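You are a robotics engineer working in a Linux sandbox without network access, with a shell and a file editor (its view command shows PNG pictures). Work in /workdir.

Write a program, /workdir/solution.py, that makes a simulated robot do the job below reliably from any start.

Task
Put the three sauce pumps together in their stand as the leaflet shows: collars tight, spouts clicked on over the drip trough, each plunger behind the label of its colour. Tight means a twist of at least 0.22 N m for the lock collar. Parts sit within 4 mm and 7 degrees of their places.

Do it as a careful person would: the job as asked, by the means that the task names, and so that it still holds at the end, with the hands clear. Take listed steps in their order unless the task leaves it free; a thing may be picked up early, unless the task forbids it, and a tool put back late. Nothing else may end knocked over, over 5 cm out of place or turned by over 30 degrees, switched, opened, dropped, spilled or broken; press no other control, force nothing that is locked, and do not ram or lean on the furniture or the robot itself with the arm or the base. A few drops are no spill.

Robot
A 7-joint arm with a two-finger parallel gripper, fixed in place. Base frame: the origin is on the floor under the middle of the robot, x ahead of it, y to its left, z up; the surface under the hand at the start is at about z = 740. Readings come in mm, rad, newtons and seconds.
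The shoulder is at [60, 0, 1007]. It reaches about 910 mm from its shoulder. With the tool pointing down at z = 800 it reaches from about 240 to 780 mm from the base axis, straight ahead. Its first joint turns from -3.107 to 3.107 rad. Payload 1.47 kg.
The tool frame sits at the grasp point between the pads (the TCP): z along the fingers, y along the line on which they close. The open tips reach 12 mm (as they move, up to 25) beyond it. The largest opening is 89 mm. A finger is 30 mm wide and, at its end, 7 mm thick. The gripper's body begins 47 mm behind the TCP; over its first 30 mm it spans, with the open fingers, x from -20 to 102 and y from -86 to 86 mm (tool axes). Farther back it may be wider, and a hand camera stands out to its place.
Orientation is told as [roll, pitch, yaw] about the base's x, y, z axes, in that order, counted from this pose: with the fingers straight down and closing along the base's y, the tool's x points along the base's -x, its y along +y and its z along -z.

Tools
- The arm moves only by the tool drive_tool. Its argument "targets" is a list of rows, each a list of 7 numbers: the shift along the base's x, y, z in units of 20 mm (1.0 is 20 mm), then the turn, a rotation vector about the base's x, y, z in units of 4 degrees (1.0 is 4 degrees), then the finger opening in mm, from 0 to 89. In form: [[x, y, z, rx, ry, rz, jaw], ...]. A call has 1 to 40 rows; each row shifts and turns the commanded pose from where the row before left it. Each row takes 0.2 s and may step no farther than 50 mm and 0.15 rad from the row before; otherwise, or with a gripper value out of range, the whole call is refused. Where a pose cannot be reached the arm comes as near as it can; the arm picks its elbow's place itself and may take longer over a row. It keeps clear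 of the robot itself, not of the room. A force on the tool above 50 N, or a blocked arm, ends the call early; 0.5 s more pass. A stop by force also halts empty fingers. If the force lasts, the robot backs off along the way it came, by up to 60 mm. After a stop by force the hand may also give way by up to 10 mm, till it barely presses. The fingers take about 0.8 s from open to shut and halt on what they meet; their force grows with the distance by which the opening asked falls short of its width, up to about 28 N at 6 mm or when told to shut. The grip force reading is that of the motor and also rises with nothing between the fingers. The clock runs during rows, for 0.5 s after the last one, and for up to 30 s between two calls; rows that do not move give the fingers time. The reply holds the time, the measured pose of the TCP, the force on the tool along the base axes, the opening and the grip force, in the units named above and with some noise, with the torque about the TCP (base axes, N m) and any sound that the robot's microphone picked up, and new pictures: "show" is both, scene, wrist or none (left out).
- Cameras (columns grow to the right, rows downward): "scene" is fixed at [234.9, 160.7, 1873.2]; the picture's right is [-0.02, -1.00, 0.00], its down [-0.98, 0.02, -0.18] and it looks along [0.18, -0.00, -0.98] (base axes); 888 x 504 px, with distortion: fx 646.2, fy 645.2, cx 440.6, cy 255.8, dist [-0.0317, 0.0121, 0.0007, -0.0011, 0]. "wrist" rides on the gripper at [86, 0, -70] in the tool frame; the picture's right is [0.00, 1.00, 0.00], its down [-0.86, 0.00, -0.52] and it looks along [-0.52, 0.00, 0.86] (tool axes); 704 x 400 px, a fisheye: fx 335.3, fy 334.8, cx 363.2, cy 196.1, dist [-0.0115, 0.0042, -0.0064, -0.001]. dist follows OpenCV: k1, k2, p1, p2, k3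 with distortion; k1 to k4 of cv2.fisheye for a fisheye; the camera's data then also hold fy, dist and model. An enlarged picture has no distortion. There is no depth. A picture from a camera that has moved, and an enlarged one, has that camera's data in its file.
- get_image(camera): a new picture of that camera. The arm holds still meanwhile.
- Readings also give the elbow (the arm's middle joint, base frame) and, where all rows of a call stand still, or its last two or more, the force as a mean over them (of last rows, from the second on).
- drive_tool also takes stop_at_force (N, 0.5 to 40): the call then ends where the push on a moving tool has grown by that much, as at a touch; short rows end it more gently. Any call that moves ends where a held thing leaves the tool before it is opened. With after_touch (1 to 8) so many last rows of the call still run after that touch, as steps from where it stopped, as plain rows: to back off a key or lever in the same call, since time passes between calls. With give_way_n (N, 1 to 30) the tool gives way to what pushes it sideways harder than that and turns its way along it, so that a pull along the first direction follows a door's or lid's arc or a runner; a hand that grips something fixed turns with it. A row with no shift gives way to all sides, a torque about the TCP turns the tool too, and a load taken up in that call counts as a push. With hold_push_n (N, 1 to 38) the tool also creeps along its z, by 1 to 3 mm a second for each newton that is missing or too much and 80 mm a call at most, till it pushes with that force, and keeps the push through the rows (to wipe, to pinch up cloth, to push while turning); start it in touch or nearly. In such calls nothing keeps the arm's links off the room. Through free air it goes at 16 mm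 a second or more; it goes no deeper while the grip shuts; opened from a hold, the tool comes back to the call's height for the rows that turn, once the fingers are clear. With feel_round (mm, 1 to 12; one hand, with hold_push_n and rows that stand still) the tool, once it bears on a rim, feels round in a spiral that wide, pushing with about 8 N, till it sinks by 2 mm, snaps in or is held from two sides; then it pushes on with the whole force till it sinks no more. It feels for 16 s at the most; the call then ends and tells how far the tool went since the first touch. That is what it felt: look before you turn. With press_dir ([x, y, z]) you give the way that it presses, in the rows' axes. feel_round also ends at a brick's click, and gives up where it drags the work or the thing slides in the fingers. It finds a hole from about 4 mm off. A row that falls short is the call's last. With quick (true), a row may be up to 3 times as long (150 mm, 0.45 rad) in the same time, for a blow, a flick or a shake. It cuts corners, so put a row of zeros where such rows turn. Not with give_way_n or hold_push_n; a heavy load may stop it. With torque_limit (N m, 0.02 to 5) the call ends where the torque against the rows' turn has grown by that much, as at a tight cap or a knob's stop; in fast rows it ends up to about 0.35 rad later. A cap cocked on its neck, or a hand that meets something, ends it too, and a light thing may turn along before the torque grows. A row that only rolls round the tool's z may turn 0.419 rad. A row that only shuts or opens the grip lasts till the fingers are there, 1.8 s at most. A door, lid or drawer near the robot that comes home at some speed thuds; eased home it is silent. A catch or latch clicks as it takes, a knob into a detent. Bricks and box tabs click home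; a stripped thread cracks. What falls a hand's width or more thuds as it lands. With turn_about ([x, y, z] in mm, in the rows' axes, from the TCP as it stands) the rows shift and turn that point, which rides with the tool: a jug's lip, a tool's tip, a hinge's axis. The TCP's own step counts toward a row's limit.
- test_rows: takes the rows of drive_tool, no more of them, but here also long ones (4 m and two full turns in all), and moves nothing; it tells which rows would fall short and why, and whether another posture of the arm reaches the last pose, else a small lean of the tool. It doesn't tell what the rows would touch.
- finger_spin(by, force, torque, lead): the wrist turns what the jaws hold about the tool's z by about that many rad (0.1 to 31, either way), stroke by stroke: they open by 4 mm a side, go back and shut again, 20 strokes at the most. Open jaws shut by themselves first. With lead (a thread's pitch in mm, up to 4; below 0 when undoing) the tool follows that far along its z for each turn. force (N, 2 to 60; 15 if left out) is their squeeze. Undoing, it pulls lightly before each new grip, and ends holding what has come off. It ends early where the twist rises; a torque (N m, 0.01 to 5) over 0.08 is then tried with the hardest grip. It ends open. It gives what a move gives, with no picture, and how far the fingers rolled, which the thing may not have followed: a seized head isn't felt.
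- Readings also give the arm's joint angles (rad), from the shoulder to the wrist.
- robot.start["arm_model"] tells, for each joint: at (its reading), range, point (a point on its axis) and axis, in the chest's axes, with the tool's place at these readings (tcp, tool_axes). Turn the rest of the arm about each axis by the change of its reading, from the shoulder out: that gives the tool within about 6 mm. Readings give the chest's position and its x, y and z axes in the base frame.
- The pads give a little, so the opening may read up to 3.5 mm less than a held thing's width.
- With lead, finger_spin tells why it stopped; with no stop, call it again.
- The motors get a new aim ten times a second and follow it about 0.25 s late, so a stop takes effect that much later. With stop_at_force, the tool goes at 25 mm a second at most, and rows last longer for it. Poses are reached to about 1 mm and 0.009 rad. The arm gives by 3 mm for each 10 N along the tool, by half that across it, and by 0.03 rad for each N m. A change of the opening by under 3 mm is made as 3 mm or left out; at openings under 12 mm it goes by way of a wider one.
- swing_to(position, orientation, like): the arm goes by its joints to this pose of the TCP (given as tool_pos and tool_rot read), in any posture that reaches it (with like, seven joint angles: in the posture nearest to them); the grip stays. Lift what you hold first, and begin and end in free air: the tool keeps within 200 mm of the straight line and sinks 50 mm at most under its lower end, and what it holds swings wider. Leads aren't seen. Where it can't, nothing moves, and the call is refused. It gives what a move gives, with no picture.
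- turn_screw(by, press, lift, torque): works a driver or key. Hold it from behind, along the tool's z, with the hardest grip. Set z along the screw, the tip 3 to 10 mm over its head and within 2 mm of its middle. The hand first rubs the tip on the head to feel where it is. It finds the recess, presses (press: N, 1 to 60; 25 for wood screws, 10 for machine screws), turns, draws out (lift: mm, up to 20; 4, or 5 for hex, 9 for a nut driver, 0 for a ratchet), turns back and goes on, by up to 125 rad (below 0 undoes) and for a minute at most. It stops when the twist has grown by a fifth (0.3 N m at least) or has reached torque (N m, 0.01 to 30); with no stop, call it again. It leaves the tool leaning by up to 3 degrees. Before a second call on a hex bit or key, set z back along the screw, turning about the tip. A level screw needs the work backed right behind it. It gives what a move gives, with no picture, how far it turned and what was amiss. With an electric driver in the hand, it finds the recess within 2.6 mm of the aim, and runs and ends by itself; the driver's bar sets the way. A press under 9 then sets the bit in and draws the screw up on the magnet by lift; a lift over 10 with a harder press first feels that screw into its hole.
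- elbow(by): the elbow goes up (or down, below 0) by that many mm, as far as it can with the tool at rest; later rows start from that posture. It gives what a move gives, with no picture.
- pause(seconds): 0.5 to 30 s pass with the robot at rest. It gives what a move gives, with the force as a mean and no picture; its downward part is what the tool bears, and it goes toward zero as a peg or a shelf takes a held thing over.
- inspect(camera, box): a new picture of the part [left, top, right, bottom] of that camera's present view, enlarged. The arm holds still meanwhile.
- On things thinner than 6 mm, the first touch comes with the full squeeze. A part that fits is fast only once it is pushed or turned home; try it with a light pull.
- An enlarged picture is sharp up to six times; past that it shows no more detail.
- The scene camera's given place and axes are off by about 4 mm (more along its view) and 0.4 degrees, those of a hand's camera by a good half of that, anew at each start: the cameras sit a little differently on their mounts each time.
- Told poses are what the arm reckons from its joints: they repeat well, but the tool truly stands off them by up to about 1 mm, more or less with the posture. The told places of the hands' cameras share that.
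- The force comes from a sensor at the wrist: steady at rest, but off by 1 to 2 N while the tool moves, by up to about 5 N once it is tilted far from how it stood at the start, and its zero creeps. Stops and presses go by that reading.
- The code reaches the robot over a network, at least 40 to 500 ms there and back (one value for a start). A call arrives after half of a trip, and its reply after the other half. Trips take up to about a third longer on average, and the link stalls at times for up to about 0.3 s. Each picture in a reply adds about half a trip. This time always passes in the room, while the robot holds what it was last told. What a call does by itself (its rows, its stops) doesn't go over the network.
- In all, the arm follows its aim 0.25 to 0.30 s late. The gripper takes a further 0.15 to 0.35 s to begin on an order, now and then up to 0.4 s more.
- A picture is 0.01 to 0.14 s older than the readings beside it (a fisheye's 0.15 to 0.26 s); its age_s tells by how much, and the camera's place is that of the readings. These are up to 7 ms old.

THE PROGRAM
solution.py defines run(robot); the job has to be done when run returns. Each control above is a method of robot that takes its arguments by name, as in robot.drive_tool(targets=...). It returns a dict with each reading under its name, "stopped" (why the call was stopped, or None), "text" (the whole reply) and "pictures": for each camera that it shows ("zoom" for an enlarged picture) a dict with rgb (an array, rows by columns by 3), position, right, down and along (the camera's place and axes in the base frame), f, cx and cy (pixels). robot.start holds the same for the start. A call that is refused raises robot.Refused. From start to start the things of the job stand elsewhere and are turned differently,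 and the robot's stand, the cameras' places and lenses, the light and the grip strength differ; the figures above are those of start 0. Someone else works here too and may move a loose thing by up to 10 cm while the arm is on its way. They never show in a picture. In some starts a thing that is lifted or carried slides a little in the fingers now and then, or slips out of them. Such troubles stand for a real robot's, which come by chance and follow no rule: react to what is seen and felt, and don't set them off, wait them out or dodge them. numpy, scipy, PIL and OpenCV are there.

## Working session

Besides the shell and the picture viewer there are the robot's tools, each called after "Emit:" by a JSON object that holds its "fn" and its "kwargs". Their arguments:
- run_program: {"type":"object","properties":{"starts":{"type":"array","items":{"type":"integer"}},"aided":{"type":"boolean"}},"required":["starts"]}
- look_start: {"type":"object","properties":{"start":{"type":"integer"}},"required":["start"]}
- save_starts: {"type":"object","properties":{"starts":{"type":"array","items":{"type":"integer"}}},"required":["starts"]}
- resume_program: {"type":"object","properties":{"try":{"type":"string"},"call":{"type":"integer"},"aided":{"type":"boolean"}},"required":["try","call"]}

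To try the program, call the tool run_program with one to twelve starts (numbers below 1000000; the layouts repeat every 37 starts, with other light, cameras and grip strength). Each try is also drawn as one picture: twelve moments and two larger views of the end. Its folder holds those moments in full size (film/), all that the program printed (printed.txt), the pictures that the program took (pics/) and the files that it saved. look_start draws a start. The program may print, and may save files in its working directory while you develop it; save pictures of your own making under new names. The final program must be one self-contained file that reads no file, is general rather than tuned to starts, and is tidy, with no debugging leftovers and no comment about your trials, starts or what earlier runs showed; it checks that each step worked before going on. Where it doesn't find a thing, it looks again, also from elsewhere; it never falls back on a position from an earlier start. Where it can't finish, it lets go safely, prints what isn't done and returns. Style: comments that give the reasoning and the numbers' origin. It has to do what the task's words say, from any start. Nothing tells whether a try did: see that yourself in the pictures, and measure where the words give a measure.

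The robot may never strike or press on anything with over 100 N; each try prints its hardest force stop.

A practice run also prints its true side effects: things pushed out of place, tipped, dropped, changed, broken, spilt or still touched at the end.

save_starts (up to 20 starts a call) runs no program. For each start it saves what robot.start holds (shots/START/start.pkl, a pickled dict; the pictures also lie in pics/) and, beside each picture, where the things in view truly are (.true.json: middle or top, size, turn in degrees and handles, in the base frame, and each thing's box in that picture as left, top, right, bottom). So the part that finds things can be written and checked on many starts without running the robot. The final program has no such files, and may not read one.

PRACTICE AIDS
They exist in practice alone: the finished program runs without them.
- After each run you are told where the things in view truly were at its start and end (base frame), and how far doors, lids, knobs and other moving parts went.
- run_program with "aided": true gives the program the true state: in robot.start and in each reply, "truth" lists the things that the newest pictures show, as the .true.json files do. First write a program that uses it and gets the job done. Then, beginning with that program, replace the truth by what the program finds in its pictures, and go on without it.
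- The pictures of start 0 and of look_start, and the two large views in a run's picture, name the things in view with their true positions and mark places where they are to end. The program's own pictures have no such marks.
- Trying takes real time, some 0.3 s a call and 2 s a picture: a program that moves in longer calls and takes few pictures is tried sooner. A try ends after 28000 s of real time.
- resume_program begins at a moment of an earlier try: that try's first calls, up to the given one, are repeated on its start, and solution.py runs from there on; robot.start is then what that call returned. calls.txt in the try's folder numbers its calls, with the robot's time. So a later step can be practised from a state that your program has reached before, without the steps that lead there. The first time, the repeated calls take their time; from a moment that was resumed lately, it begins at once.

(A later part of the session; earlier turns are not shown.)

```bash
cd /workdir; cat src/35_search.py src/40_world.py
```

```text
# ---------------------------------------------------------------------------------------------
# Finding things: their colours, and a search for their outlines in a picture from above.
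# ---------------------------------------------------------------------------------------------

def table_white(views):
    """The table's colour, which tells the light's brightness and cast: it is most of what is
    bright and nearly grey."""
    rgb = np.concatenate([view.rgb[::8, ::8].reshape(-1, 3) for view in views])
    rgb = rgb[(np.ptp(rgb, axis=1) < 0.3 * rgb.max(1)) & (rgb.max(1) < 253)]
    return np.median(rgb[rgb[:, 1] >= 0.75 * np.percentile(rgb[:, 1], 90)], axis=0)


def has_tone(rgb, tone):
    """For colours relative to the table's. The mats have half as much red as green, and even the
    brown knob has 1.5 times as much red as blue; the lids are a third as bright as the table."""
    r, g, b = np.moveaxis(rgb + 0.04, -1, 0)
    teal, coloured = g > 1.3 * r, r > 1.3 * b
    grey = ~teal & ~coloured
    return {"teal": teal, "coloured": coloured & (r > 0.2),
            "dark": grey & (g < 0.6), "pale": grey & (g > 0.3)}[tone]


COLOURS = {"red": 0.03, "brown": 0.32, "yellow": 0.8}      # their hues, in rising order


def hue(rgb):
    """Where green lies between blue and red, in the most coloured third of the samples. Highlights
    and white print add the same to all three, which leaves this as it is."""
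    r, g, b = np.median(rgb[np.argsort(rgb[:, 2] - rgb[:, 0])[:1 + len(rgb) // 3]], axis=0)
    return (g - b) / max(r - b, 0.01)


def total(maps):
    """Sum of maps that go up to 10: 25 of them fit in a byte, which adds up fastest."""
    return sum(functools.reduce(np.add, maps[k:k + 25]).astype(np.float32)
               for k in range(0, len(maps), 25))


class Chart:
    """A picture laid flat on the table, about a point, as maps of edges by direction and of tones.
    What is higher up looks the same there, only enlarged about the point under the camera."""

    BINS, UNSEEN = 24, 5

    def __init__(self, view, white, centre, radius):
        self.view, self.eye = view, view.eye
        self.cell = max(0.8, (self.eye[2] - TABLE) / view.focal[0])
        ticks = np.arange(-radius, radius, self.cell)
        self.corner, self.size = np.asarray(centre[:2]) - radius, 2 * radius
        grid = np.dstack(np.broadcast_arrays(centre[0] + ticks, centre[1] + ticks[:, None], TABLE))
        pixels = view.project(grid)
        self.coarse = grid[2::5, 2::5].copy()
        rgb = view.sample(view.rgb, pixels)
        self.rgb, log = rgb / white.astype(np.float32), np.log(rgb + 25.0)
        dx, dy = (cv2.Sobel(log, -1, *order, scale=1 / 8) for order in ((1, 0), (0, 1)))
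        xx, yy, xy = (dx * dx).sum(2), (dy * dy).sum(2), (dx * dy).sum(2)
        across = 0.5 * np.arctan2(2 * xy, xx - yy)
        across += np.pi * (np.cos(across) * dx.sum(2) + np.sin(across) * dy.sum(2) < 0)
        self.across, self.strength = across, (xx + yy) / (xx + yy + 0.02 ** 2)
        self.seen, self.maps = None, {}

    def covers(self, point):
        return np.abs(point[:2] - self.corner - self.size / 2).max() < self.size / 2

    def map(self, key):
        """How well each place suits a tone, or an edge (direction, signed or not), from 0 to 10."""
        if key not in self.maps:
            if isinstance(key, str):
                image = has_tone(self.rgb, key)
            else:
                cos = np.cos(self.across - np.float32(key[0] * 2 * np.pi / self.BINS))
                image = self.strength * np.square(np.square(np.maximum(cos, 0) if key[1] else cos)) ** 2
            self.maps[key] = np.where(self.seen, 10.4 * image, self.UNSEEN).astype(np.uint8)
        return self.maps[key]

    def layer(self, key, z, cell, border):
        """That map for things at height z, on a grid of this cell with a border round it."""
        image = self.map(key)
        gain = (self.eye[2] - TABLE) / (self.eye[2] - z)
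        if not isinstance(key, str):
            image = cv2.dilate(image, np.ones((1 + 2 * round(0.6 * cell / self.cell),) * 2, np.uint8))
        start = self.eye[:2] + (self.corner - border * cell - self.eye[:2]) * gain - self.corner
        M = np.column_stack([np.eye(2) * cell * gain, start]) / self.cell
        size = int(self.size / cell) + 2 * border
        return cv2.warpAffine(image, M, (size, size), borderValue=self.UNSEEN,
                              flags=cv2.INTER_LINEAR | cv2.WARP_INVERSE_MAP)

    def search(self, shape, poses, known, most):
        """The likeliest places and turns of the shape in each of these poses, with scores. What the
        known solids cover is blanked, so that their edges are not found a second time."""
        seen = self.view.shows(self.coarse.reshape(-1, 3), others=known).astype(np.uint8)
        self.seen = cv2.resize(seen.reshape(self.coarse.shape[:2]), self.across.shape) > 0
        found = [lead for T in poses for lead in self.slide(shape, T, most)]
        self.maps.clear()
        return found

    def slide(self, shape, T, most):
        """Try the shape in pose T at every place and turn."""
        above = np.array([0.0, 0.0, 1e5])
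        points, along, signs = shape.edges_from(apply(inv(T), above))
        points, along, signs = apply(T, points), along @ T[:3, :3].T, signs * (T[2, 2] > 0.9)
        # An upright edge has no direction of its own when seen from above.
        keep = (np.abs(along[:, 2]) < 0.9) & ~np.any(
            [s.hides(points, above, -0.7) for s in shape.at(T)], axis=0)
        across = np.arctan2(along[:, 1], along[:, 0]) + np.where(signs < 0, -1, 1) * np.pi / 2
        # Take up to 80 points, and more of the rare directions: short ends tell as much as long sides.
        kind = np.round(across * 8 / np.pi).astype(int) % 8
        share = np.cumsum(keep / np.sqrt(np.bincount(kind, keep)[kind] + 1))
        keep = np.unique(np.searchsorted(share, np.linspace(0.005, 0.995, 80) * share[-1]))
        across = across[keep]
        points = np.vstack([points[keep], apply(T, shape.paint)])
        reach = norm(points[:, :2], axis=1).max()
        cell = np.clip(reach / 35, 1.5, 2.5)
        border, size = int(reach / cell) + 2, int(self.size / cell)
        period = shape.period if abs(T[2, 2]) > 0.999 else 360
        yaws = np.arange(0, max(period, 1), np.degrees(1.6 * cell / reach))
        layers, best, best_yaw = {}, *np.zeros((2, size, size), np.float32)
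        heights = (np.round(points[:, 2] / 4) * 4).tolist()
        for yaw in yaws:
            cells = np.round(points @ turn(Z, yaw).T[:, :2] / cell).astype(int) + border
            bins = np.round((across + rad(yaw)) * self.BINS / 2 / np.pi).astype(int)
            keys = [(k % self.BINS, True) if sign else (k % (self.BINS // 2), False)
                    for k, sign in zip(bins.tolist(), signs[keep])] + [shape.tone] * len(shape.paint)
            pieces = []
            for key, (i, j), z in zip(keys, cells.tolist(), heights):
                if (key, z) not in layers:
                    layers[key, z] = self.layer(key, z, cell, border)
                pieces.append(layers[key, z][j:j + size, i:i + size])
            score = total(pieces[:len(keep)]) * total(pieces[len(keep):])
            best_yaw[score > best] = yaw
            np.maximum(best, score, out=best)
        best /= 100 * len(keep) * len(shape.paint)
        found = []
        while len(found) < most and best.max() > 0.31:
            j, i = np.unravel_index(best.argmax(), best.shape)
            place = (*(self.corner + cell * np.array([i, j])), 0)
            found.append((best[j, i], pose(place, turn(Z, best_yaw[j, i])) @ T))
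            cv2.circle(best, (int(i), int(j)), int(max(15, reach / 4) / cell), 0, -1)
        return found


# ---------------------------------------------------------------------------------------------
# What is known to be where.
# ---------------------------------------------------------------------------------------------

MATS = (TRAY, PLAIN_MAT)
FIXTURES = (STAND, TRAY, LEAFLET, BASKET, PLAIN_MAT)
# In the order of the search: large things first, as pieces of them could pass for small ones.
COUNTS = {STAND: 1, TRAY: 1, PLAIN_MAT: 1, LEAFLET: 1, BASKET: 1,
          JAR: 3, LID: 3, TROUGH: 1, PLUNGER: 3, BARREL: 3, COLLAR: 3, SPOUT: 3}
# A score is 1 at par. A thing in the wrong pose, or clutter, scores up to about a half.
SURE, PLAIN, DOUBTFUL = 0.9, 0.68, 0.45
TABLE_TOP = box((-2000, 2000), (-2000, 2000), (TABLE - 100, TABLE))
GROUND = TABLE + MAT / 2
# Where else a part can come down: on the stand and trough, the holders, the jars and lids, the necks.
LEDGES = [TABLE + z for z in (32, 56, 122, 146)]


class Thing:
    def __init__(self, shape, T):
        self.shape, self.T = shape, T
        self.hue = self.colour = None   # of a plunger
        self.examined = False           # searched for in all poses, from near
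        self.seat = None                # where it has been put in
        self.turned = 0.0               # how far (rad) a collar has been screwed on
        self.fast = False               # screwed tight or clicked on

    @property
    def name(self):
        return f"{self.colour} {self.shape.name}" if self.colour else self.shape.name

    @property
    def middle(self):
        return apply(self.T, self.shape.middle)

    @property
    def skin(self):
        return apply(self.T, self.shape.skin)

    @property
    def solids(self):
        return self.shape.at(self.T)


class Sighting(Thing):
    """A pose in which pictures may show a thing; `points` of its edges were in sight."""

    def __init__(self, shape, T, score=0.0, points=0):
        super().__init__(shape, T)
        self.score, self.points = score, points
        # Of two poses that suit equally well, the one that accounts for more edges is the true one.
        self.worth = (score - 0.3) * np.sqrt(points)

    @property
    def refuted(self):
        return self.points > 0 and self.score < DOUBTFUL


def likeliest(sightings):
    return max(sightings, key=lambda seen: seen.worth if seen.points else -np.inf)


class World:
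    def __init__(self, views):
        """From pictures of the whole bench: the table is the largest patch of white and teal."""
        self.things, self.held, self.white = [], None, table_white(views)
        self.letdowns = []              # things that did not stand up to a closer look or a grip
        ticks = np.arange(-1100, 1100, 10.0)
        grid, votes = spots(ticks, ticks, TABLE), np.zeros(len(ticks) ** 2)
        for view in views:
            seen = view.shows(grid)
            rgb = view.sample(view.rgb, view.project(grid[seen])) / self.white
            votes[seen] += np.where(has_tone(rgb, "teal") | (rgb.min(1) > 0.7), 1, -0.9)
        patches = (votes > 0).reshape(len(ticks), -1).astype(np.uint8)
        labels = cv2.connectedComponents(cv2.morphologyEx(patches, cv2.MORPH_OPEN, None))[1].ravel()
        self.table = ConvexHull(grid[labels == np.bincount(labels)[1:].argmax() + 1, :2]).equations

    # ----- the list of things -----

    def of(self, *shapes):
        return [t for t in self.things if t.shape in shapes]

    def loose(self):
        return [t for t in self.things if t.shape not in FIXTURES and not t.seat and t is not self.held]

    def missing(self):
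        return [s for s in COUNTS if s not in FIXTURES and len(self.of(s)) < COUNTS[s]]

    def stack(self, base):
        """The thing and all that has been put on it, each after what it sits on."""
        return [base] + [t for top in self.things if top.seat and top.seat.base is base
                         for t in self.stack(top)]

    def solids(self, but=()):
        return [s for t in self.things if t not in but and t is not self.held for s in t.solids]

    def move(self, thing, T):
        """Note a thing's new pose; what sits on it goes along."""
        change = T @ inv(thing.T)
        for t in self.stack(thing):
            t.T = change @ t.T

    def forget(self, thing):
        gone = self.stack(thing)
        self.things = [t for t in self.things if t not in gone]

    def add(self, thing, views):
        self.things.append(thing)
        self.read_colour(thing, views)
        log("found", thing.name, thing.middle, angle(thing.T[:3, 2], Z), getattr(thing, "score", 0)) #DBG

    # ----- what is possible -----

    def inside(self, points):
        """How far the points are inside the table's outline."""
        return -(points[..., :2] @ self.table[:, :2].T + self.table[:, 2]).max(-1)

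    def rested(self, shape, T):
        """The pose raised or lowered till the shape just stands on the table or on a mat."""
        skin = apply(T, shape.skin)
        ground = np.full(len(skin), TABLE)
        for mat in (t.solids[0] for t in self.of(*MATS)):
            ground[(np.abs(mat.local(skin)) < mat.half - 3)[:, :2].all(1)] = TABLE + MAT
        return shifted(T, (ground - skin[:, 2]).max() * Z)

    def borne(self, shape, T, within, but=()):
        """Whether the shape in this pose comes so near to a known thing, or to the table or a mat
        that is yet to be found."""
        ground = TABLE_TOP.at(pose(Z * MAT * (len(self.of(*MATS)) < 2)))
        return distance(self.solids(but) + [ground], apply(T, shape.skin)).min() < within

    def overlaps(self, shape, T, depth=4.0):
        """Whether the shape would reach into a known thing by more than a fit's error."""
        skin, middle = apply(T, np.vstack([shape.skin, shape.paint])), apply(T, shape.middle)
        for t in self.things:
            if t is self.held or (t.shape in MATS) != (shape in MATS):
                continue
            gap = norm(t.middle - middle)
            if gap < (200 if shape in MATS else 15) and (t.shape is shape or shape in MATS):
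                return True
            if gap < t.shape.radius + shape.radius and distance(t.solids, skin).min() < -depth:
                return True
        return skin[:, 2].min() < TABLE - depth

    # ----- what pictures show of a thing in a given pose -----

    def between(self, views, place, radius, but=()):
        """The solids that may hide something within this radius of the place from these views."""
        rays = np.vstack([np.linspace(place, view.eye, 25) for view in views])
        return [s for s in self.solids(but) if s.distance(rays).min() < radius + 12]

    def colours(self, points, views, others=()):
        """The colours, relative to the table's, at those of the points that the views show."""
        return np.vstack([view.sample(view.rgb, view.project(points))[view.shows(points, (), others)]
                          for view in views]) / self.white

    def read_colour(self, thing, views):
        colours = self.colours(apply(thing.T, thing.shape.paint), views, self.solids([thing]))
        if thing.shape is PLUNGER and len(colours) > 3:
            thing.hue = hue(colours)
            # There is one of each colour, so their order decides where the light is misleading.
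            ranked = sorted((t for t in self.of(PLUNGER) if t.hue is not None), key=lambda t: t.hue)
            names = min(itertools.combinations(COLOURS, len(ranked)),
                        key=lambda names: sum(abs(COLOURS[n] - t.hue) for n, t in zip(names, ranked)))
            for t, name in zip(ranked, names):
                t.colour = name

    def judge(self, shape, T, views, shift=5.0, rise=0.7, tilt=2.0, reach=4.0, but=()):
        """Fit the shape near pose T, and score it by its edges and its colour."""
        others = self.between(views, apply(T, shape.middle), shape.radius, but)
        if shape in MATS:
            others = [s for s in others if s.T[2, 3] > TABLE + MAT]
        views = [view for view in views if view.sees(shape, T, others)]
        if not views:
            return Sighting(shape, T)
        slack = [shift, shift, rise, tilt, tilt, 5.0]
        T, support = fit(shape, T, views, slack, reach, others, sway=0.2 * (len(views) > 1))
        suits = has_tone(self.colours(apply(T, shape.paint), views, others), shape.tone)
        # Glare and print take the colour from a part of the points, and from half of the labels'.
        tone = min((suits.sum() + 0.8) / (len(suits) + 1) / (0.45 if shape is STAND else 0.85), 1.0)
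        return Sighting(shape, T, support.mean() * tone / shape.par, len(support))

    def sight(self, shape, T, views, shift, but=()):
        """Fit a loose part near pose T. Most likely it stands squarely on the table or on a mat;
        any other pose has to be borne by something and suit the pictures better."""
        ups = np.vstack([shape.likes[:, :3, :3] @ rest[2, :3] for rest in shape.rests])
        up = ups[(ups @ T[2, :3]).argmax()]
        if not shape.period:                                # a round part may have rolled
            up = turn(Z, heading(T[2, :3]) - heading(up)) @ up
        R = swing(T[:3, :3] @ up, Z) @ T[:3, :3]
        starts = [self.rested(shape, pose(apply(T, shape.middle) - R @ shape.middle, R))]
        if abs(up[2]) < 0.5 and not shape.period:           # few edges place a lying rod lengthwise
            starts += [starts[0] @ pose(d * Z) for d in (-5, 5)]
        best = likeliest([self.judge(shape, start, views, shift, 0.7, 0.4, but=but) for start in starts])
        for start in (best.T, T) if best.score > 0.25 or but else ():
            seen = self.judge(shape, start, views, shift, 4.0, 5.0, but=but)
            lowest = self.rested(shape, seen.T)
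            if seen.score > best.score + 0.06 and lowest[2, 3] < seen.T[2, 3] + 3:
                best = seen if self.borne(shape, seen.T, 4, but) else best
        return best

    def refine(self, thing, views):
        """Fit a loose thing anew, and give the sighting."""
        seen = self.sight(thing.shape, thing.T, views, 3.0, [thing])
        if seen.score > DOUBTFUL:
            thing.T = max(seen.T, shifted(self.rested(thing.shape, seen.T), -1.0 * Z), key=lambda T: T[2, 3])
            self.read_colour(thing, views)
        return seen

    # ----- searching -----

    def leads(self, shape, charts, poses, level, most, but=()):
        """Where the charts suggest the shape, in one of the poses on this level: (pose, eye) of
        the best few, without doubles and without what cannot be."""
        known = [s for s in self.solids([*but, *self.of(*MATS)]) if s.top > level + 15]
        poses = [shifted(T, level * Z) for T in poses]
        found = [(score, T, chart.eye) for chart in charts
                 for score, T in chart.search(shape, poses, known, 2 + most // (2 * len(poses)))]
        leads, marks = [], []
        for _, T, eye in sorted(found, key=lambda lead: -lead[0]):
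            mark = apply(T, shape.middle + 30 * np.array([Z, -Z, X * (shape.period == 360)]))
            if self.inside(mark[2]) < (-60 if shape is BASKET else -15) or not self.borne(shape, T, 16):
                continue
            if all(np.abs(mark - m).max() > 5 for m in marks) and (but or not self.overlaps(shape, T, 9)):
                leads.append((T, eye))
                marks.append(mark)
            if len(leads) == most:
                break
        return leads

    def follow_up(self, shape, leads, views):
        """Sightings of a part that may lean and lie at any height. One picture hardly tells how far
        off a lead is, so the best are also tried nearer to and farther from its camera."""
        def free(T):
            return self.judge(shape, T, views, 6.0, 8.0, 10.0, 5.0)

        sightings = sorted(((free(T), T, eye) for T, eye in leads), key=lambda item: -item[0].worth)
        return [likeliest([seen, free(seen.T)] + [free(shifted(T, d * unit(eye - seen.middle)))
                                                  for d in (-10, 10)]) for seen, T, eye in sightings[:6]]

    def admit(self, sightings, views, least):
        """Add the best sightings that score this much, as far as such things are missing, and give
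        back the others that are possible. A pose counts for less each time it has let us down."""
        def discounted(seen):
            times = sum(t.shape is seen.shape and np.abs(t.skin - seen.skin).max() < 15
                        for t in self.letdowns)
            return Sighting(seen.shape, seen.T, seen.score - 0.1 * times, seen.points)

        scores, others = {}, []
        for seen, rated in sorted(((s, discounted(s)) for s in sightings), key=lambda s: -s[1].worth):
            shape = seen.shape
            if LOG.get("all"): log("   lead", shape.name, seen.middle, angle(seen.T[:3, 2], Z), heading(seen.T[:3, 0]), rated.score, rated.worth, self.overlaps(shape, seen.T), self.borne(shape, seen.T, 6)) #DBG
            rivalled = any(norm(t.middle - seen.middle) < 0.6 * shape.radius for t in scores)
            if rated.score > 0.3 and not rivalled and not self.overlaps(shape, seen.T):
                if self.borne(shape, seen.T, 6):
                    scores[seen] = rated.score
        # A few edge points can suit by chance.
        for seen in sorted(scores, key=lambda seen: 1.5 / np.sqrt(seen.points) - scores[seen]):
            if len(self.of(seen.shape)) < COUNTS[seen.shape] and not self.overlaps(seen.shape, seen.T):
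                self.add(seen, views) if scores[seen] > least else others.append(seen)
        return others

    def survey(self, charts, shapes=tuple(COUNTS)):
        """Search pictures from far for all that is missing, and give back the doubtful sightings.
        Upright things come first: they are the most, and once known they explain many edges."""
        views, doubtful = [chart.view for chart in charts], []
        for upright, shape in itertools.product((True, False), shapes):
            missing, fixed = COUNTS[shape] - len(self.of(shape)), shape in FIXTURES
            if missing:
                leads = self.leads(shape, charts, shape.rests[:1 if upright else None],
                                   TABLE if fixed else GROUND, 3 * missing + (3 if upright else 8))
                sightings = [self.judge(shape, T, views, 5.0, 0.7, 0.3) if fixed
                             else self.sight(shape, T, views, 5.0) for T, _ in leads]
                # Nothing else looks like a mat, however much of it is covered.
                lenient = shape in MATS or (fixed and not upright)
                others = self.admit(sightings, views, DOUBTFUL if lenient else PLAIN)
                doubtful += [] if fixed or upright else others
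        return doubtful

    def scour(self, shape, charts, hints):
        """Search pictures from near for a missing part, in ever less likely poses till it is surely
        found, and give back the doubtful sightings. Hints are poses that are worth a try."""
        views = [chart.view for chart in charts]
        sightings = self.follow_up(shape, [(T, views[0].eye) for T in hints], views)
        stages = [(shape.rests, GROUND), (shape.leanings, GROUND)]
        stages += [(shape.rests, level) for level in LEDGES] + [(shape.leanings, LEDGES[2])]
        for poses, level in stages:
            tops = [s.top for s in self.solids() if charts[0].covers(s.T[:3, 3])]
            if level == GROUND or any(abs(top - level) < 15 for top in tops):
                leads = self.leads(shape, charts, poses, level, min(8 + 2 * len(poses), 36))
                sightings += self.follow_up(shape, leads, views)
                for seen in sightings:
                    seen.examined = True
                self.admit(sightings, views, SURE)
            if shape not in self.missing():
                return []
        return self.admit(sightings, views, PLAIN)

    def follow_stand(self, charts):
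        """Find the stand anew if it is no longer where it was; what is in it has gone along."""
        stand, views = self.of(STAND)[0], [chart.view for chart in charts]
        sightings = [self.judge(STAND, stand.T, views, 5.0, 0.5, 0.2, but=[stand])]
        if sightings[0].refuted:
            for T, _ in self.leads(STAND, charts, STAND.rests, TABLE, 8, self.stack(stand)):
                self.move(stand, T)
                sightings.append(self.judge(STAND, T, views, 5.0, 0.5, 0.2, but=[stand]))
            best = likeliest(sightings)
            self.move(stand, (best if best.score > PLAIN else sightings[0]).T)
            log("stand followed", stand.T[:3, 3], [round(s.score, 2) for s in sightings]) #DBG
```

```bash
cd /workdir; cat src/50_arm.py src/55_plan.py
```

```text
# ---------------------------------------------------------------------------------------------
# The arm: reach, and moves.
# ---------------------------------------------------------------------------------------------

class Trouble(Exception):
    """A step did not go as it should. The message says how, and `place` where to look again."""

    def __init__(self, message, place=None):
        super().__init__(message)
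        self.place = place


def rodrigues(vectors):
    return Rotation.from_rotvec(vectors).as_matrix()


class Chain:
    """The arm's joints as robot.start describes them, for many poses at a time."""

    def __init__(self, start):
        model = start["arm_model"]
        chest = pose(start["chest position"], np.array(start["chest axes"]).T)
        self.at, self.range = np.array(model["at"]), np.array(model["range"])
        self.points = apply(chest, model["point"])
        self.axes = unit(np.array(model["axis"]) @ chest[:3, :3].T)
        axes = Rotation.from_matrix(np.array(model["tool_axes"]).T).as_matrix()
        self.tool = chest @ pose(model["tcp"], axes)
        self.shoulder = self.points[1]

    def forward(self, q):
        """Tool poses, and each joint's point and axis."""
        T = np.tile(np.eye(4), (len(q), 1, 1))
        points, axes = np.zeros((2, len(q), 7, 3))
        for j, (point, axis) in enumerate(zip(self.points, self.axes)):
            points[:, j], axes[:, j] = T[:, :3, :3] @ point + T[:, :3, 3], T[:, :3, :3] @ axis
            step = np.tile(np.eye(4), (len(q), 1, 1))
            step[:, :3, :3] = rodrigues((q[:, j:j + 1] - self.at[j]) * axis)
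            step[:, :3, 3] = point - step[:, :3, :3] @ point
            T = T @ step
        return T @ self.tool, points, axes

    def split(self, T):
        """Tool poses as the arm feels them: distance and bearing from the shoulder, and twist.

        At twist 0 the camera points away from the robot and the last joint is in the middle of its
        range; it cannot pass the camera by the robot's side, at 180 degrees."""
        out, M = T[..., :2, 3] - self.shoulder[:2], T[..., :3, :3] @ DOWN
        bearing = heading(out.T)
        yaw = heading([M[..., 0, 0] + M[..., 1, 1], M[..., 1, 0] - M[..., 0, 1]])
        return norm(out, axis=-1), bearing, wrap(yaw + 180 - bearing)

    def join(self, radius, bearing, z, twist=0.0, tilt=(0, 0, 0)):
        """The pose with these; the tilt is a rotation vector in axes that turn with the bearing."""
        R = turn(Z, bearing)
        return pose(R @ (radius, 0, z) + self.shoulder * [1, 1, 0],
                    R @ turn(tilt) @ turn(Z, twist + 180) @ DOWN)

    def solve(self, poses):
        """Joint angles with the elbow up, whether they will do, and the joints' points."""
        poses = np.array(poses)
        q = np.tile([0, 0.2, 0, 1.9, 0, 1.0, 0], (len(poses), 1))
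        _, bearing, twist = self.split(poses)
        q[:, 0], q[:, 6] = rad(bearing), -rad(twist)
        free = [0, 1, 3, 4, 5, 6]
        for _ in range(24):
            T, points, axes = self.forward(q)
            turned = Rotation.from_matrix(poses[:, :3, :3] @ T[:, :3, :3].transpose(0, 2, 1))
            error = np.hstack([poses[:, :3, 3] - T[:, :3, 3], 200 * turned.as_rotvec()])
            J = np.concatenate([np.cross(axes, T[:, None, :3, 3] - points), 200 * axes], 2)[:, free]
            step = np.linalg.solve(J @ J.transpose(0, 2, 1) + 30 * np.eye(6), J @ error[..., None])
            q[:, free] += step[..., 0] / np.maximum(1, np.abs(step).max(1) / 0.4)
        # The margins leave room for corrections. The elbow is straight at about 0.4 rad and swings
        # aside near its fold, and the wrist whirls round where it is straight, at 0 rad.
        fine = (norm(error, axis=1) < 1.5) & (q[:, 3] > 0.65) & (q[:, 3] < 2.85) & (q[:, 5] > 0.2)
        fine &= ((q > self.range[:, 0] + 0.15) & (q < self.range[:, 1] - 0.15)).all(1)
        return q, fine, points


class Arm:
    """Moves the tool and keeps the latest readings."""

    def __init__(self, robot):
        self.robot, self.chain = robot, Chain(robot.start)
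        self.jaw, self.heard = OPEN, ""
        self.read(robot.start)

    def read(self, reply):
        self.T = pose(reply["tool_pos"], Rotation.from_euler("xyz", reply["tool_rot"]).as_matrix() @ DOWN)
        self.width, self.force = reply["grip_width"], np.array(reply["force"])
        self.joints, self.elbow = np.array(reply["joint angles"]), np.array(reply["elbow"])
        self.stopped = reply["stopped"] or ""
        self.heard += " ".join(line for line in reply["text"].split("\n") if line.startswith("heard"))
        LOG["t"] = reply["t"] #DBG
        if self.stopped or "heard" in reply["text"]: log("  arm", self.p, self.width, self.force, (self.stopped or "")[:70], [x for x in reply["text"].split("\n") if "heard" in x]) #DBG
        return reply

    @property
    def p(self):
        return self.T[:3, 3]

    def rows(self, poses, stride):
        """Rows through the poses: at most `stride` mm and, within the tool's limit, 7 degrees each."""
        rows, last = [], self.T
        for T in poses:
            shift, spin = T[:3, 3] - last[:3, 3], rotvec(T[:3, :3] @ last[:3, :3].T)
            n = int(max(1, np.ceil(norm(shift) / stride), np.ceil(norm(spin) / rad(7))))
            rows += [[*(shift / n / 20), *(np.degrees(spin) / n / 4), self.jaw]] * n
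            last = T
        return [[float(value) for value in row] for row in rows]

    def drive(self, poses, stride=40.0, rest=0, **options):
        """Go through the poses and rest for so many rows; False if the call was stopped."""
        rows = self.rows(poses, stride) + [[0.0] * 6 + [float(self.jaw)]] * rest
        for first in range(0, len(rows), 40):
            self.read(self.robot.drive_tool(targets=rows[first:first + 40], **options))
            if self.stopped:
                return False
        return True

    def settle(self, T):
        """Poses are reached to about 1 mm; correct what is left by the reading."""
        for _ in range(3):
            if norm(T[:3, 3] - self.p) < 0.25 and norm(rotvec(T[:3, :3] @ self.T[:3, :3].T)) < 0.004:
                break
            self.drive([T], rest=1)

    def grip(self, jaw):
        self.jaw = float(np.clip(jaw, 0, OPEN))
        self.drive([], rest=3)

    def raise_elbow(self):
        """The arm lets its elbow drift aside, which uses up the last joint's range."""
        _, fine, points = self.chain.solve([self.T])
        if fine[0] and norm(points[0, 3] - self.elbow) > 90:
            self.read(self.robot.elbow(by=200))



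# ---------------------------------------------------------------------------------------------
# Planning: how to hold a part, and which way to go.
# ---------------------------------------------------------------------------------------------

PAD = 15.0          # half of a finger's width
BACK = 50.0         # the fingers come and go along their own direction over this distance
HIGH = 80.0         # the first look at a part is from this much higher still
GAPS = (7.0, 3.5)   # between an open finger and the part, with room and without


class Grip:
    """The tool's pose in a part's frame, the part's width there, and how poor a hold it is."""

    def __init__(self, G, width, cost=0.0):
        self.G, self.width, self.cost = G, width, cost

    def jaw(self, gap):
        return min(self.width + 2 * gap, OPEN)


def clearances(solids, balls):
    """For each solid, the room that it leaves to each set of balls (x, y, z, radius)."""
    centres = balls[..., :3].reshape(-1, 3)
    low, high = centres.min(0), centres.max(0)
    room = [np.full(balls.shape[:-2], 1e3)]
    for s in solids:
        size = np.abs(s.T[:3, :3]) @ s.half + 75
        if (s.T[:3, 3] + size > low).all() and (s.T[:3, 3] - size < high).all():
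            room.append((s.distance(balls[..., :3]) - balls[..., 3]).min(-1))
    return np.array(room)


def carried(poses, balls):
    """The balls, given in the tool frame, at each of these tool poses."""
    centres = balls[:, :3] @ poses[..., :3, :3].swapaxes(-1, -2) + poses[..., None, :3, 3]
    return np.concatenate([centres, np.broadcast_to(balls[:, 3:], centres.shape[:-1] + (1,))], -1)


def grips(shape, width, zone, floor, places, tilts, frame=np.eye(4), cost=0.0):
    """Grips that close along the y of `frame`. The pads can bear on the zone (x from, to; z from,
    to), and their lowest corner is at z = floor; their ends are tried at each x of `places` and
    each tilt about y. The part's symmetry gives the rest."""
    zone = spots(np.arange(zone[0], zone[1] + 0.1, 2), 0, np.arange(zone[2], zone[3] + 0.1))
    own, middle = shape.solids, apply(inv(frame), shape.middle)
    symmetric = shape.period < 360 and abs(frame[2, 2]) > 0.99 and not frame[:2, 3].any()
    for x, tilt in itertools.product(places, sorted({*tilts, *np.negative(tilts)})):
        R = turn(Y, tilt)
        end = np.array([x, 0, floor + PAD * abs(R[2, 0])])
        across, _, behind = ((zone - end) @ R).T
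        depth = np.minimum(np.minimum(PAD - np.abs(across), behind), 38 - behind)
        touched = zone[depth > 1]
        # Without 6 mm of contact the part would swing round between the pads.
        if depth.max() < 3.5 or norm(np.ptp(touched, axis=0)) < 4:
            continue
        poor = cost + 5 / min(depth.max(), 10) + abs(touched[:, 0].mean() - middle[0]) / 40
        for flip in (0,) if symmetric else (0, 180):
            G = frame @ pose(end + tip(width) * R[:, 2], R @ turn(Z, flip) @ DOWN)
            way = np.array([G @ pose(-d * Z) for d in (0, 12, 24, 36)])
            shut = clearances(own, carried(G, hand_balls(width + 0.2)))
            if min(shut.min(), clearances(own, carried(way, hand_balls(width + 7))).min()) > 0:
                yield Grip(G, width, poor)


def about(x, degrees):
    return pose((x, 0, 0), turn(Z, degrees))


def over(z):
    """Frame for grips from below, on a part of this height that lies upside down."""
    return pose(z * Z, turn(Y, 180))


def across(x, z, degrees):
    """Frame for grips that close along the part's own z, about (x, z), from that side of it."""
    return pose((x, 0, z), turn(Z, degrees) @ turn(X, 90))


TILTS = (0, 15, 30, 45)
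# The floors keep the fingers off what the part stands on, before and after it is put in. The
# costlier grips are for parts that stand far off, are hemmed in or have fallen over.
GRIPS = {
    TROUGH: [*grips(TROUGH, 40, (-120, 120, 1, 19), 5, range(-60, 61, 30), TILTS[:3], about(0, 90)),
             *grips(TROUGH, 40, (-120, 120, 1, 19), 11, range(-60, 61, 60), TILTS, about(0, 90), 2.0)],
    JAR: [*grips(JAR, 56, (-53, 53, 0, 110), 84, range(-40, 41, 20), TILTS),
          *grips(JAR, 56, (-53, 53, 0, 110), 92, range(-40, 41, 20), (15, 30, 45, 60), cost=0.5),
          *grips(JAR, 2.5, (-20, 20, 0, 110), 88, (-4, 0, 4), TILTS, about(58.75, 90), 4.0)],
    LID: [*grips(LID, 60, (-54, 54, 8, 16), 4.5, range(-30, 31, 15), TILTS),
          *grips(LID, 60, (-54, 54, 8, 16), 9, range(-40, 41, 20), (0,), cost=1.5),
          *grips(LID, 60, (-54, 54, 8, 16), 1.5, (-45, -20, 20, 45), (30, 45, 60), cost=2.5),
          *(g for a in range(0, 180, 30)
            for g in grips(LID, 32, (0, 0, 16, 27), 18, (-9, 0, 9), TILTS[:3], about(NECK, a), 5.0))],
    BARREL: [*grips(BARREL, 24, (0, 0, 117, 129), 118, np.linspace(-10, 10, 7), (*TILTS, 60, 75))],
    COLLAR: [*grips(COLLAR, 45.6, (0, 0, 0, 16), 4, range(-10, 11, 5), (*TILTS, 60))],
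    SPOUT: [*grips(SPOUT, 20, (-10, 10, 0, 28), 7, (-8, 0, 8), TILTS),
            *grips(SPOUT, 20, (-10, 10, 0, 28), 7, (-6, -2, 2, 6), (30, 45, 60), about(0, 90), 1.5)],
    PLUNGER: [*grips(PLUNGER, 34, (0, 0, 80, 89), 75, (-8, 0, 8), TILTS),
              *grips(PLUNGER, 34, (0, 0, 80, 89), 66, range(-8, 9, 4), (45, 60, 75), cost=1.0)],
}
# These will not do for putting a part in, only for laying it down where it can be gripped anew.
ROUGH_GRIPS = {
    TROUGH: [*grips(TROUGH, 40, (-120, 120, 1, 19), 5, (-90, 0, 90), TILTS, over(20) @ about(0, 90)),
             *grips(TROUGH, 20, (-120, 120, -19, 19), 4, (-60, 0, 60), TILTS[:3], across(0, 10, 90))],
    JAR: [*grips(JAR, 56, (-53, 53, 0, 110), 84, range(-40, 41, 20), (*TILTS, 60), over(110)),
          *grips(JAR, 56, (-50, 50, -53, 53), 28, (-30, 0, 30), TILTS, pose(55 * Z, turn(Y, 90)))],
    LID: [*grips(LID, 60, (-54, 54, 0, 8), -5, range(-48, 49, 24), (*TILTS, 60, 72), over(16)),
          *(g for a in (-90, 90) for g in grips(LID, 60, (-4, 4, -54, 54), 30, (-8, 0, 8), TILTS,
                                                pose(12 * Z, turn(Y, a)))),
          *(g for a in (0, 180)
            for g in grips(LID, 16, (-12, 12, -25, 25), 8, (0,), TILTS[:2], across(-17, 8, a)))],
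    BARREL: [g for floor in (30, 62, 80)
             for g in grips(BARREL, 24, (0, 0, 22, 112), floor, (-7, -2, 2, 7), range(30, 151, 15))],
    COLLAR: [*grips(COLLAR, 45.6, (0, 0, 0, 16), 3, range(-10, 11, 5), (*TILTS, 60), over(16)),
             *grips(COLLAR, 45.6, (0, 0, 0, 16), -7, (-8, 8), (75, 90, 105)),
             *grips(COLLAR, 16, (-10, 10, 14, 20), 6, (0,), (0,), across(0, 8, 0))],
    SPOUT: [*grips(SPOUT, 10, (-60, -14, 54, 54), 47, (-45, -25), TILTS),
            *grips(SPOUT, 20, (-10, 10, 0, 28), 0, (-6, -2, 2, 6), range(75, 136, 15), about(0, 90)),
            *(g for a in (0, 180)
              for g in grips(SPOUT, 10, (-12, 12, 0, 0), -5, (0,), TILTS[:3], across(-37, 54, a)))],
    PLUNGER: [*grips(PLUNGER, 19.4, (0, 0, 50, 78), 47, (-8, -5, 5, 8), (90, 105, 120)),
              *grips(PLUNGER, 13, (0, 0, 2, 48), 14, (-8, -4, 4, 8), range(60, 166, 15)),
              *grips(PLUNGER, 11, (-6, 6, 11, 16), 10.7, (0,), (0,), across(0, 85.5, 0))],
}
# Let go at these tilts, which are short of the balance on its edge, a part falls onto its foot.
TOPPLES = {LID: [turn(Y, a) for a in (-70, -45, 45, 70)] + [turn(X, a) for a in (-50, 50)],
           COLLAR: [turn(Y, 45)], TROUGH: [turn(Y, 45)]}


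class Stances:
    """The tool poses in which each grip can take a part from one of these poses, or leave it there.
    The fingers need this much room."""

    def __init__(self, chain, grips, poses, solids, room):
        self.grips, self.solids, self.room, self.found = grips, solids + [TABLE_TOP], room, {}
        self.tools = poses @ np.array([g.G for g in grips])[:, None]
        self.costs = np.full(self.tools.shape[:2], np.inf)
        down = self.tools[..., 2, 2] < -0.25
        if down.any():
            tools = self.tools[down]
            highs = tools @ pose(-BACK * Z) + pose(HIGH * Z) - pose()
            q, fine, _ = chain.solve(np.vstack([tools, highs]))
            q, fine = q[:len(tools)], fine[:len(tools)] & fine[len(tools):]
            lean, view = (np.degrees(np.arccos(np.clip(-tools[:, 2, :3] @ v, -1, 1)))
                          for v in (Z, CAMERA[:3, 2]))
            # Best is a hand that points down, with its camera looking down and its joints mid-range.
            cost = (lean / 30) ** 2 + 0.5 * (view / 45) ** 2 + (q[:, 6] / 2.2) ** 2
            cost += np.maximum(0, np.abs(q[:, 3] - 1.8) - 0.7) * 3 + np.maximum(0, 0.5 - q[:, 5]) * 4
            self.costs[down] = np.where(fine, cost, np.inf)

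    def surcharge(self, T, cost, degrees):
        """Add this to the cost of the stances near tool pose T."""
        cos = (np.einsum("...ij,ij", self.tools[..., :3, :3], T[:3, :3]) - 1) / 2
        near = norm(self.tools[..., :3, 3] - T[:3, 3], axis=-1) < 25
        self.costs += cost * (near & (cos > np.cos(rad(degrees))))

    def best(self, k):
        """For grip k: (cost, tool pose, opening) of its best stance that leaves the hand room."""
        if k not in self.found:
            grip, usable = self.grips[k], np.isfinite(self.costs[k])
            tools, self.found[k] = self.tools[k, usable], (np.inf, None, None)
            ups = np.array([pose(d * Z) - pose() for d in (0, 12, 25, 50, 80)])
            backs = tools[:, None] @ np.array([pose(-d * Z) for d in (0, 20, BACK)])
            for gap in GAPS if usable.any() else ():
                ways = (np.hstack([backs, backs[:, -1:] + ups[3:]]), tools[:, None] + ups)
                balls = np.hstack([carried(way, hand_balls(jaw))
                                   for way, jaw in zip(ways, (grip.jaw(gap), grip.width))])
                # The fingers' place and size are well known; the rest of the hand needs more room.
                balls[..., FINGER_BALLS:, 3] += 3.5
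                room = clearances(self.solids, balls.reshape(len(tools), -1, 4))
                costs = self.costs[k, usable] + (np.maximum(0, 8 - room) ** 2).sum(0) / 25
                costs = np.where(room.min(0) > self.room, costs + (GAPS[0] - gap) / 3, np.inf)
                if costs.min() < self.found[k][0]:
                    self.found[k] = costs.min(), tools[costs.argmin()], grip.jaw(gap)
        return self.found[k]


class Plan:
    """How to bring a part to a seat: the cheapest grip that suits both the stances for taking it
    and those for leaving it. The cost is infinite if there is none under the limit."""

    def __init__(self, thing, seat, takes, leaves, limit=np.inf):
        self.thing, self.seat, self.cost = thing, seat, np.inf
        least = takes.costs.min(1) + leaves.costs.min(1) + [g.cost for g in takes.grips]
        for k in np.argsort(least):
            if least[k] >= min(self.cost, limit):
                break
            taking, take, jaw = takes.best(k)
            cost = taking + takes.grips[k].cost + (leaves.best(k)[0] if take is not None else 0)
            if cost < min(self.cost, limit):
                self.cost, self.grip, self.take, self.jaw = cost, takes.grips[k], take, jaw
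                self.leave = leaves.best(k)[1]


class Seat:
    """A place for a part on another thing, and how far the part goes in or over there. It is one of
    the leaflet's if `final`, and else one to rest the part on for a while."""

    def __init__(self, shape, base, offset, depth=0.0, final=False, colour=None):
        self.shape, self.base, self.offset, self.depth = shape, base, offset, depth
        self.final, self.colour = final, colour

    @property
    def T(self):
        return self.base.T @ self.offset


class Planner:
    """Chooses which part to take up next, how, and where to put it."""

    def __init__(self, chain, world):
        self.chain, self.world = chain, world
        self.failures = []              # tool poses that did not work

    def stances(self, thing, T, grips, keep=None, room=1.2, but=()):
        """Those near the tool pose `keep` are a little cheaper, so that a plan is kept to."""
        stances = Stances(self.chain, grips, T @ thing.shape.likes,
                          self.world.solids([thing, *but]), room)
        for failure in self.failures:
            stances.surcharge(failure, 5.0, 20)
        if keep is not None:
            stances.surcharge(keep, -0.6, 10)
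        return stances

    def covering(self, seat):
        """The loose things that lie in a part's way into the seat."""
        way = np.vstack([apply(seat.T, seat.shape.skin) + z * Z for z in (0, 12, 25, 50, 80)])
        return [t for t in self.world.loose() if distance(t.solids, way).min() < 2]

    def resting_places(self, thing, away=None):
        """Empty holders, and for each way up and round the freest spot on the mats within easy
        reach. `away` is a point to keep clear of."""
        shape, world, seats = thing.shape, self.world, []
        others = [s for s in world.solids([thing]) if s.top > TABLE + MAT + 3]
        others += [] if away is None else [cylinder(away - 200 * Z, away + 200 * Z, 90)]
        for tray, (x, y, radius, top) in itertools.product(world.of(TRAY), HOLDERS):
            above = apply(tray.T, [(x, y, top + 20)])
            if shape is (BARREL if radius > 12 else PLUNGER) and distance(others, above) > 12:
                seats.append(Seat(shape, tray, pose((x, y, MAT)), top - MAT))
        grid = spots(*[range(-105, 106, 21)] * 2, MAT)
        # A barrel or a plunger cannot stand on its tip.
        lays = shape.rests[shape in (BARREL, PLUNGER):] + [*map(shape.laid, TOPPLES.get(shape, ()))]
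        for lay, yaw in itertools.product(lays, range(0, 360, 45)):
            T, free = pose(R=turn(Z, yaw)) @ lay, []
            if lay[2, 2] > 0.999 and yaw >= max(shape.period, 1):
                continue
            skins = grid[:, None] + apply(T, shape.skin[::1 + len(shape.skin) // 60])
            for mat in world.of(*MATS):
                room = distance(others, apply(mat.T, skins)).min(1)
                reach = norm((apply(mat.T, grid) - self.chain.shoulder)[:, :2], axis=1)
                ease = np.minimum(room, 70) - np.abs(reach - 480) / 4
                fits = (np.abs(skins) < mat.solids[0].half + [0, 0, 1e3] - 4).all((1, 2)) & (room > 15)
                free += [(e, mat, p) for e, p in zip(ease[fits], grid[fits])]
            if free:
                _, mat, p = max(free, key=lambda spot: spot[0])
                seats.append(Seat(shape, mat, shifted(T, p)))
        return seats

    def direct(self, things, seats):
        """The cheapest plan that puts one of the parts straight into one of the seats, if any."""
        best, limit, grips = None, np.inf, GRIPS[things[0].shape]
        takes = {thing: self.stances(thing, thing.T, grips) for thing in things}
        middle = np.mean([t.middle for t in things], axis=0)
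        for seat in seats:
            covering = self.covering(seat)
            leaves = self.stances((covering + things)[0], seat.T, grips)
            # Filling the farthest seat first spares carrying parts over those that are in.
            gain = norm(seat.T[:3, 3] - middle) / 100
            for thing in things:
                if thing.colour == seat.colour and covering in ([], [thing]):
                    plan = Plan(thing, seat, takes[thing], leaves, limit + gain)
                    if plan.cost < np.inf:
                        best, limit = plan, plan.cost - gain
        return best

    def staged(self, thing, seats, away=None):
        """The best plan that lays the part down where it can be gripped for one of the seats or,
        failing that, lays it down as upright as can be. None if it cannot be moved."""
        shape, best, limit = thing.shape, None, np.inf
        grips = GRIPS[shape] + ROUGH_GRIPS[shape]
        takes = self.stances(thing, thing.T, grips)
        if Plan(thing, None, takes, takes).cost == np.inf:
            return None
        leaves = [self.stances(thing, s.T, GRIPS[shape]) for s in seats if s.colour == thing.colour]
        for place in self.resting_places(thing, away):
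            plan = Plan(thing, place, takes, self.stances(thing, place.T, grips), limit)
            if plan.cost < np.inf:
                onward = 80 - 30 * place.T[2, 2]
                if leaves and not any(np.allclose(place.offset[2, :3], R[2]) for R in TOPPLES.get(shape, ())):
                    between = self.stances(thing, place.T, GRIPS[shape])
                    onward = min(onward, *(Plan(thing, None, between, last, limit - plan.cost).cost
                                           for last in leaves))
                if plan.cost + onward < limit:
                    best, limit = plan, plan.cost + onward
        return best

    def make_room(self, thing, seats):
        """A plan that moves a loose thing off the seats or away from the part, if any."""
        def hindrance(other):
            takes = self.stances(thing, thing.T, GRIPS[thing.shape] + ROUGH_GRIPS[thing.shape], but=[other])
            return Plan(thing, None, takes, takes).cost == np.inf, norm(other.middle - thing.middle)

        near = [t for t in self.world.loose() if 0 < norm(t.middle - thing.middle) < 170]
        others = [t for seat in seats for t in self.covering(seat)] + sorted(near, key=hindrance)
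        return next(filter(None, (self.staged(t, [], thing.middle) for t in others)), None)

    def choose(self, things, seats):
        plan = self.direct(things, seats)
        # A cost of 25 is that of a hand that lies almost level, or of a stance that keeps failing.
        if plan is None or plan.cost > 25:
            ways = itertools.product((self.staged, self.make_room), [plan.thing] if plan else things)
            plan = next(filter(None, (way(thing, seats) for way, thing in ways)), plan)
        if plan is None:
            raise Trouble(f"there is no way to take hold of the {things[0].name}", things[0].middle)
        log("plan", plan.thing.name, plan.thing.middle, "final" if plan.seat.final else "REST", plan.seat.T[:3, 3], angle(plan.seat.T[:3, 2], Z), "cost", plan.cost, "w", plan.grip.width, plan.jaw, "lean", round(angle(plan.take[:3, 2], -Z)), round(angle(plan.leave[:3, 2], -Z)), "twist", round(self.chain.split(plan.take)[2]), round(self.chain.split(plan.leave)[2])) #DBG
        return plan

    def revise(self, plan):
        """The plan, after a better look at its part."""
        thing, seat = plan.thing, plan.seat
        grips = GRIPS[thing.shape] + ([] if seat.final else ROUGH_GRIPS[thing.shape])
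        plan = Plan(thing, seat, self.stances(thing, thing.T, grips, plan.take),
                    self.stances(thing, seat.T, grips))
        if plan.cost == np.inf or (seat.final and thing.colour != seat.colour):
            raise Trouble(f"the {thing.name} needs another plan")
        return plan


def route(arm, goal, balls, solids, room, floor):
    """Tool poses from over the present one to over the goal, in an arc about the robot. It is high
    enough to leave the balls (the hand and its load) this much room and to keep them above `floor`.
    """
    chain, ends = arm.chain, np.array([arm.T, goal])
    radius, bearing, twist = chain.split(ends)
    twist[0] += 360 * round((-np.degrees(arm.joints[6]) - twist[0]) / 360)
    # A tilt that stays the same for the tool, not for the arm, keeps a load upright as it turns.
    leans = [rotvec(swing(-Z, turn(Z, -b - w) @ T[:3, 2])) for T, b, w in zip(ends, bearing, twist)]
    tilts = [turn(Z, w) @ lean for w, lean in zip(twist, leans)]
    best = None
    for detour, upright in itertools.product((False, True), (True, False)):
        # On the detour the hand turns only at 450 mm from the shoulder, where it turns most freely.
        stops = np.array([radius[0], 450, 450, radius[1]]) if detour else np.linspace(*radius, 4)
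        length = np.hypot(rad(np.ptp(bearing)) * stops.max(), 3 * np.abs(np.diff(stops)).max())
        spin = np.ptp(twist) + np.ptp(bearing) + np.degrees(norm(leans[1] - leans[0]))
        s = np.linspace(0, 1, 2 * int(max(length / 32, spin / 7 * (1 + 2 * detour), 1)) + 3)
        poses = []
        for here, done in zip(s, np.clip(3 * s - 1, 0, 1) if detour else s):
            mix = np.array([1 - done, done])
            tilt = turn(Z, mix @ twist) @ (mix @ leans) if upright else mix @ tilts
            z, b = np.array([1 - here, here]) @ np.column_stack([ends[:, 2, 3], bearing])
            poses.append(chain.join(np.interp(3 * here, range(4), stops), b, z, mix @ twist, tilt))
        poses = np.array(poses)
        for _ in range(60):
            placed = carried(poses, balls)
            low = clearances(solids, placed).min(0) < room
            low |= (placed[..., 2] - placed[..., 3]).min(1) < floor
            if not low.any():
                break
            # The rows cut corners, so the neighbours go up too; and the way has no dips.
            z = poses[:, 2, 3]
            for i in np.flatnonzero(low):
                near = np.abs(np.arange(len(s)) - i)
                z = np.maximum(z, poses[i, 2, 3] + 8 - 25 * np.maximum(near - 2, 0))
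            poses[:, 2, 3] = np.minimum(np.maximum.accumulate(z), np.maximum.accumulate(z[::-1])[::-1])
        q, fine, _ = chain.solve(poses)
        faults = (~fine).sum() + (np.abs(np.diff(q, axis=0)).max(1) > 0.3).sum()
        if best is None or faults < best[0]:
            best = faults, poses[::2]
        if not faults:
            break
    if best[0]: log("  route faults", best[0], len(best[1])) #DBG
    return best[1]
```

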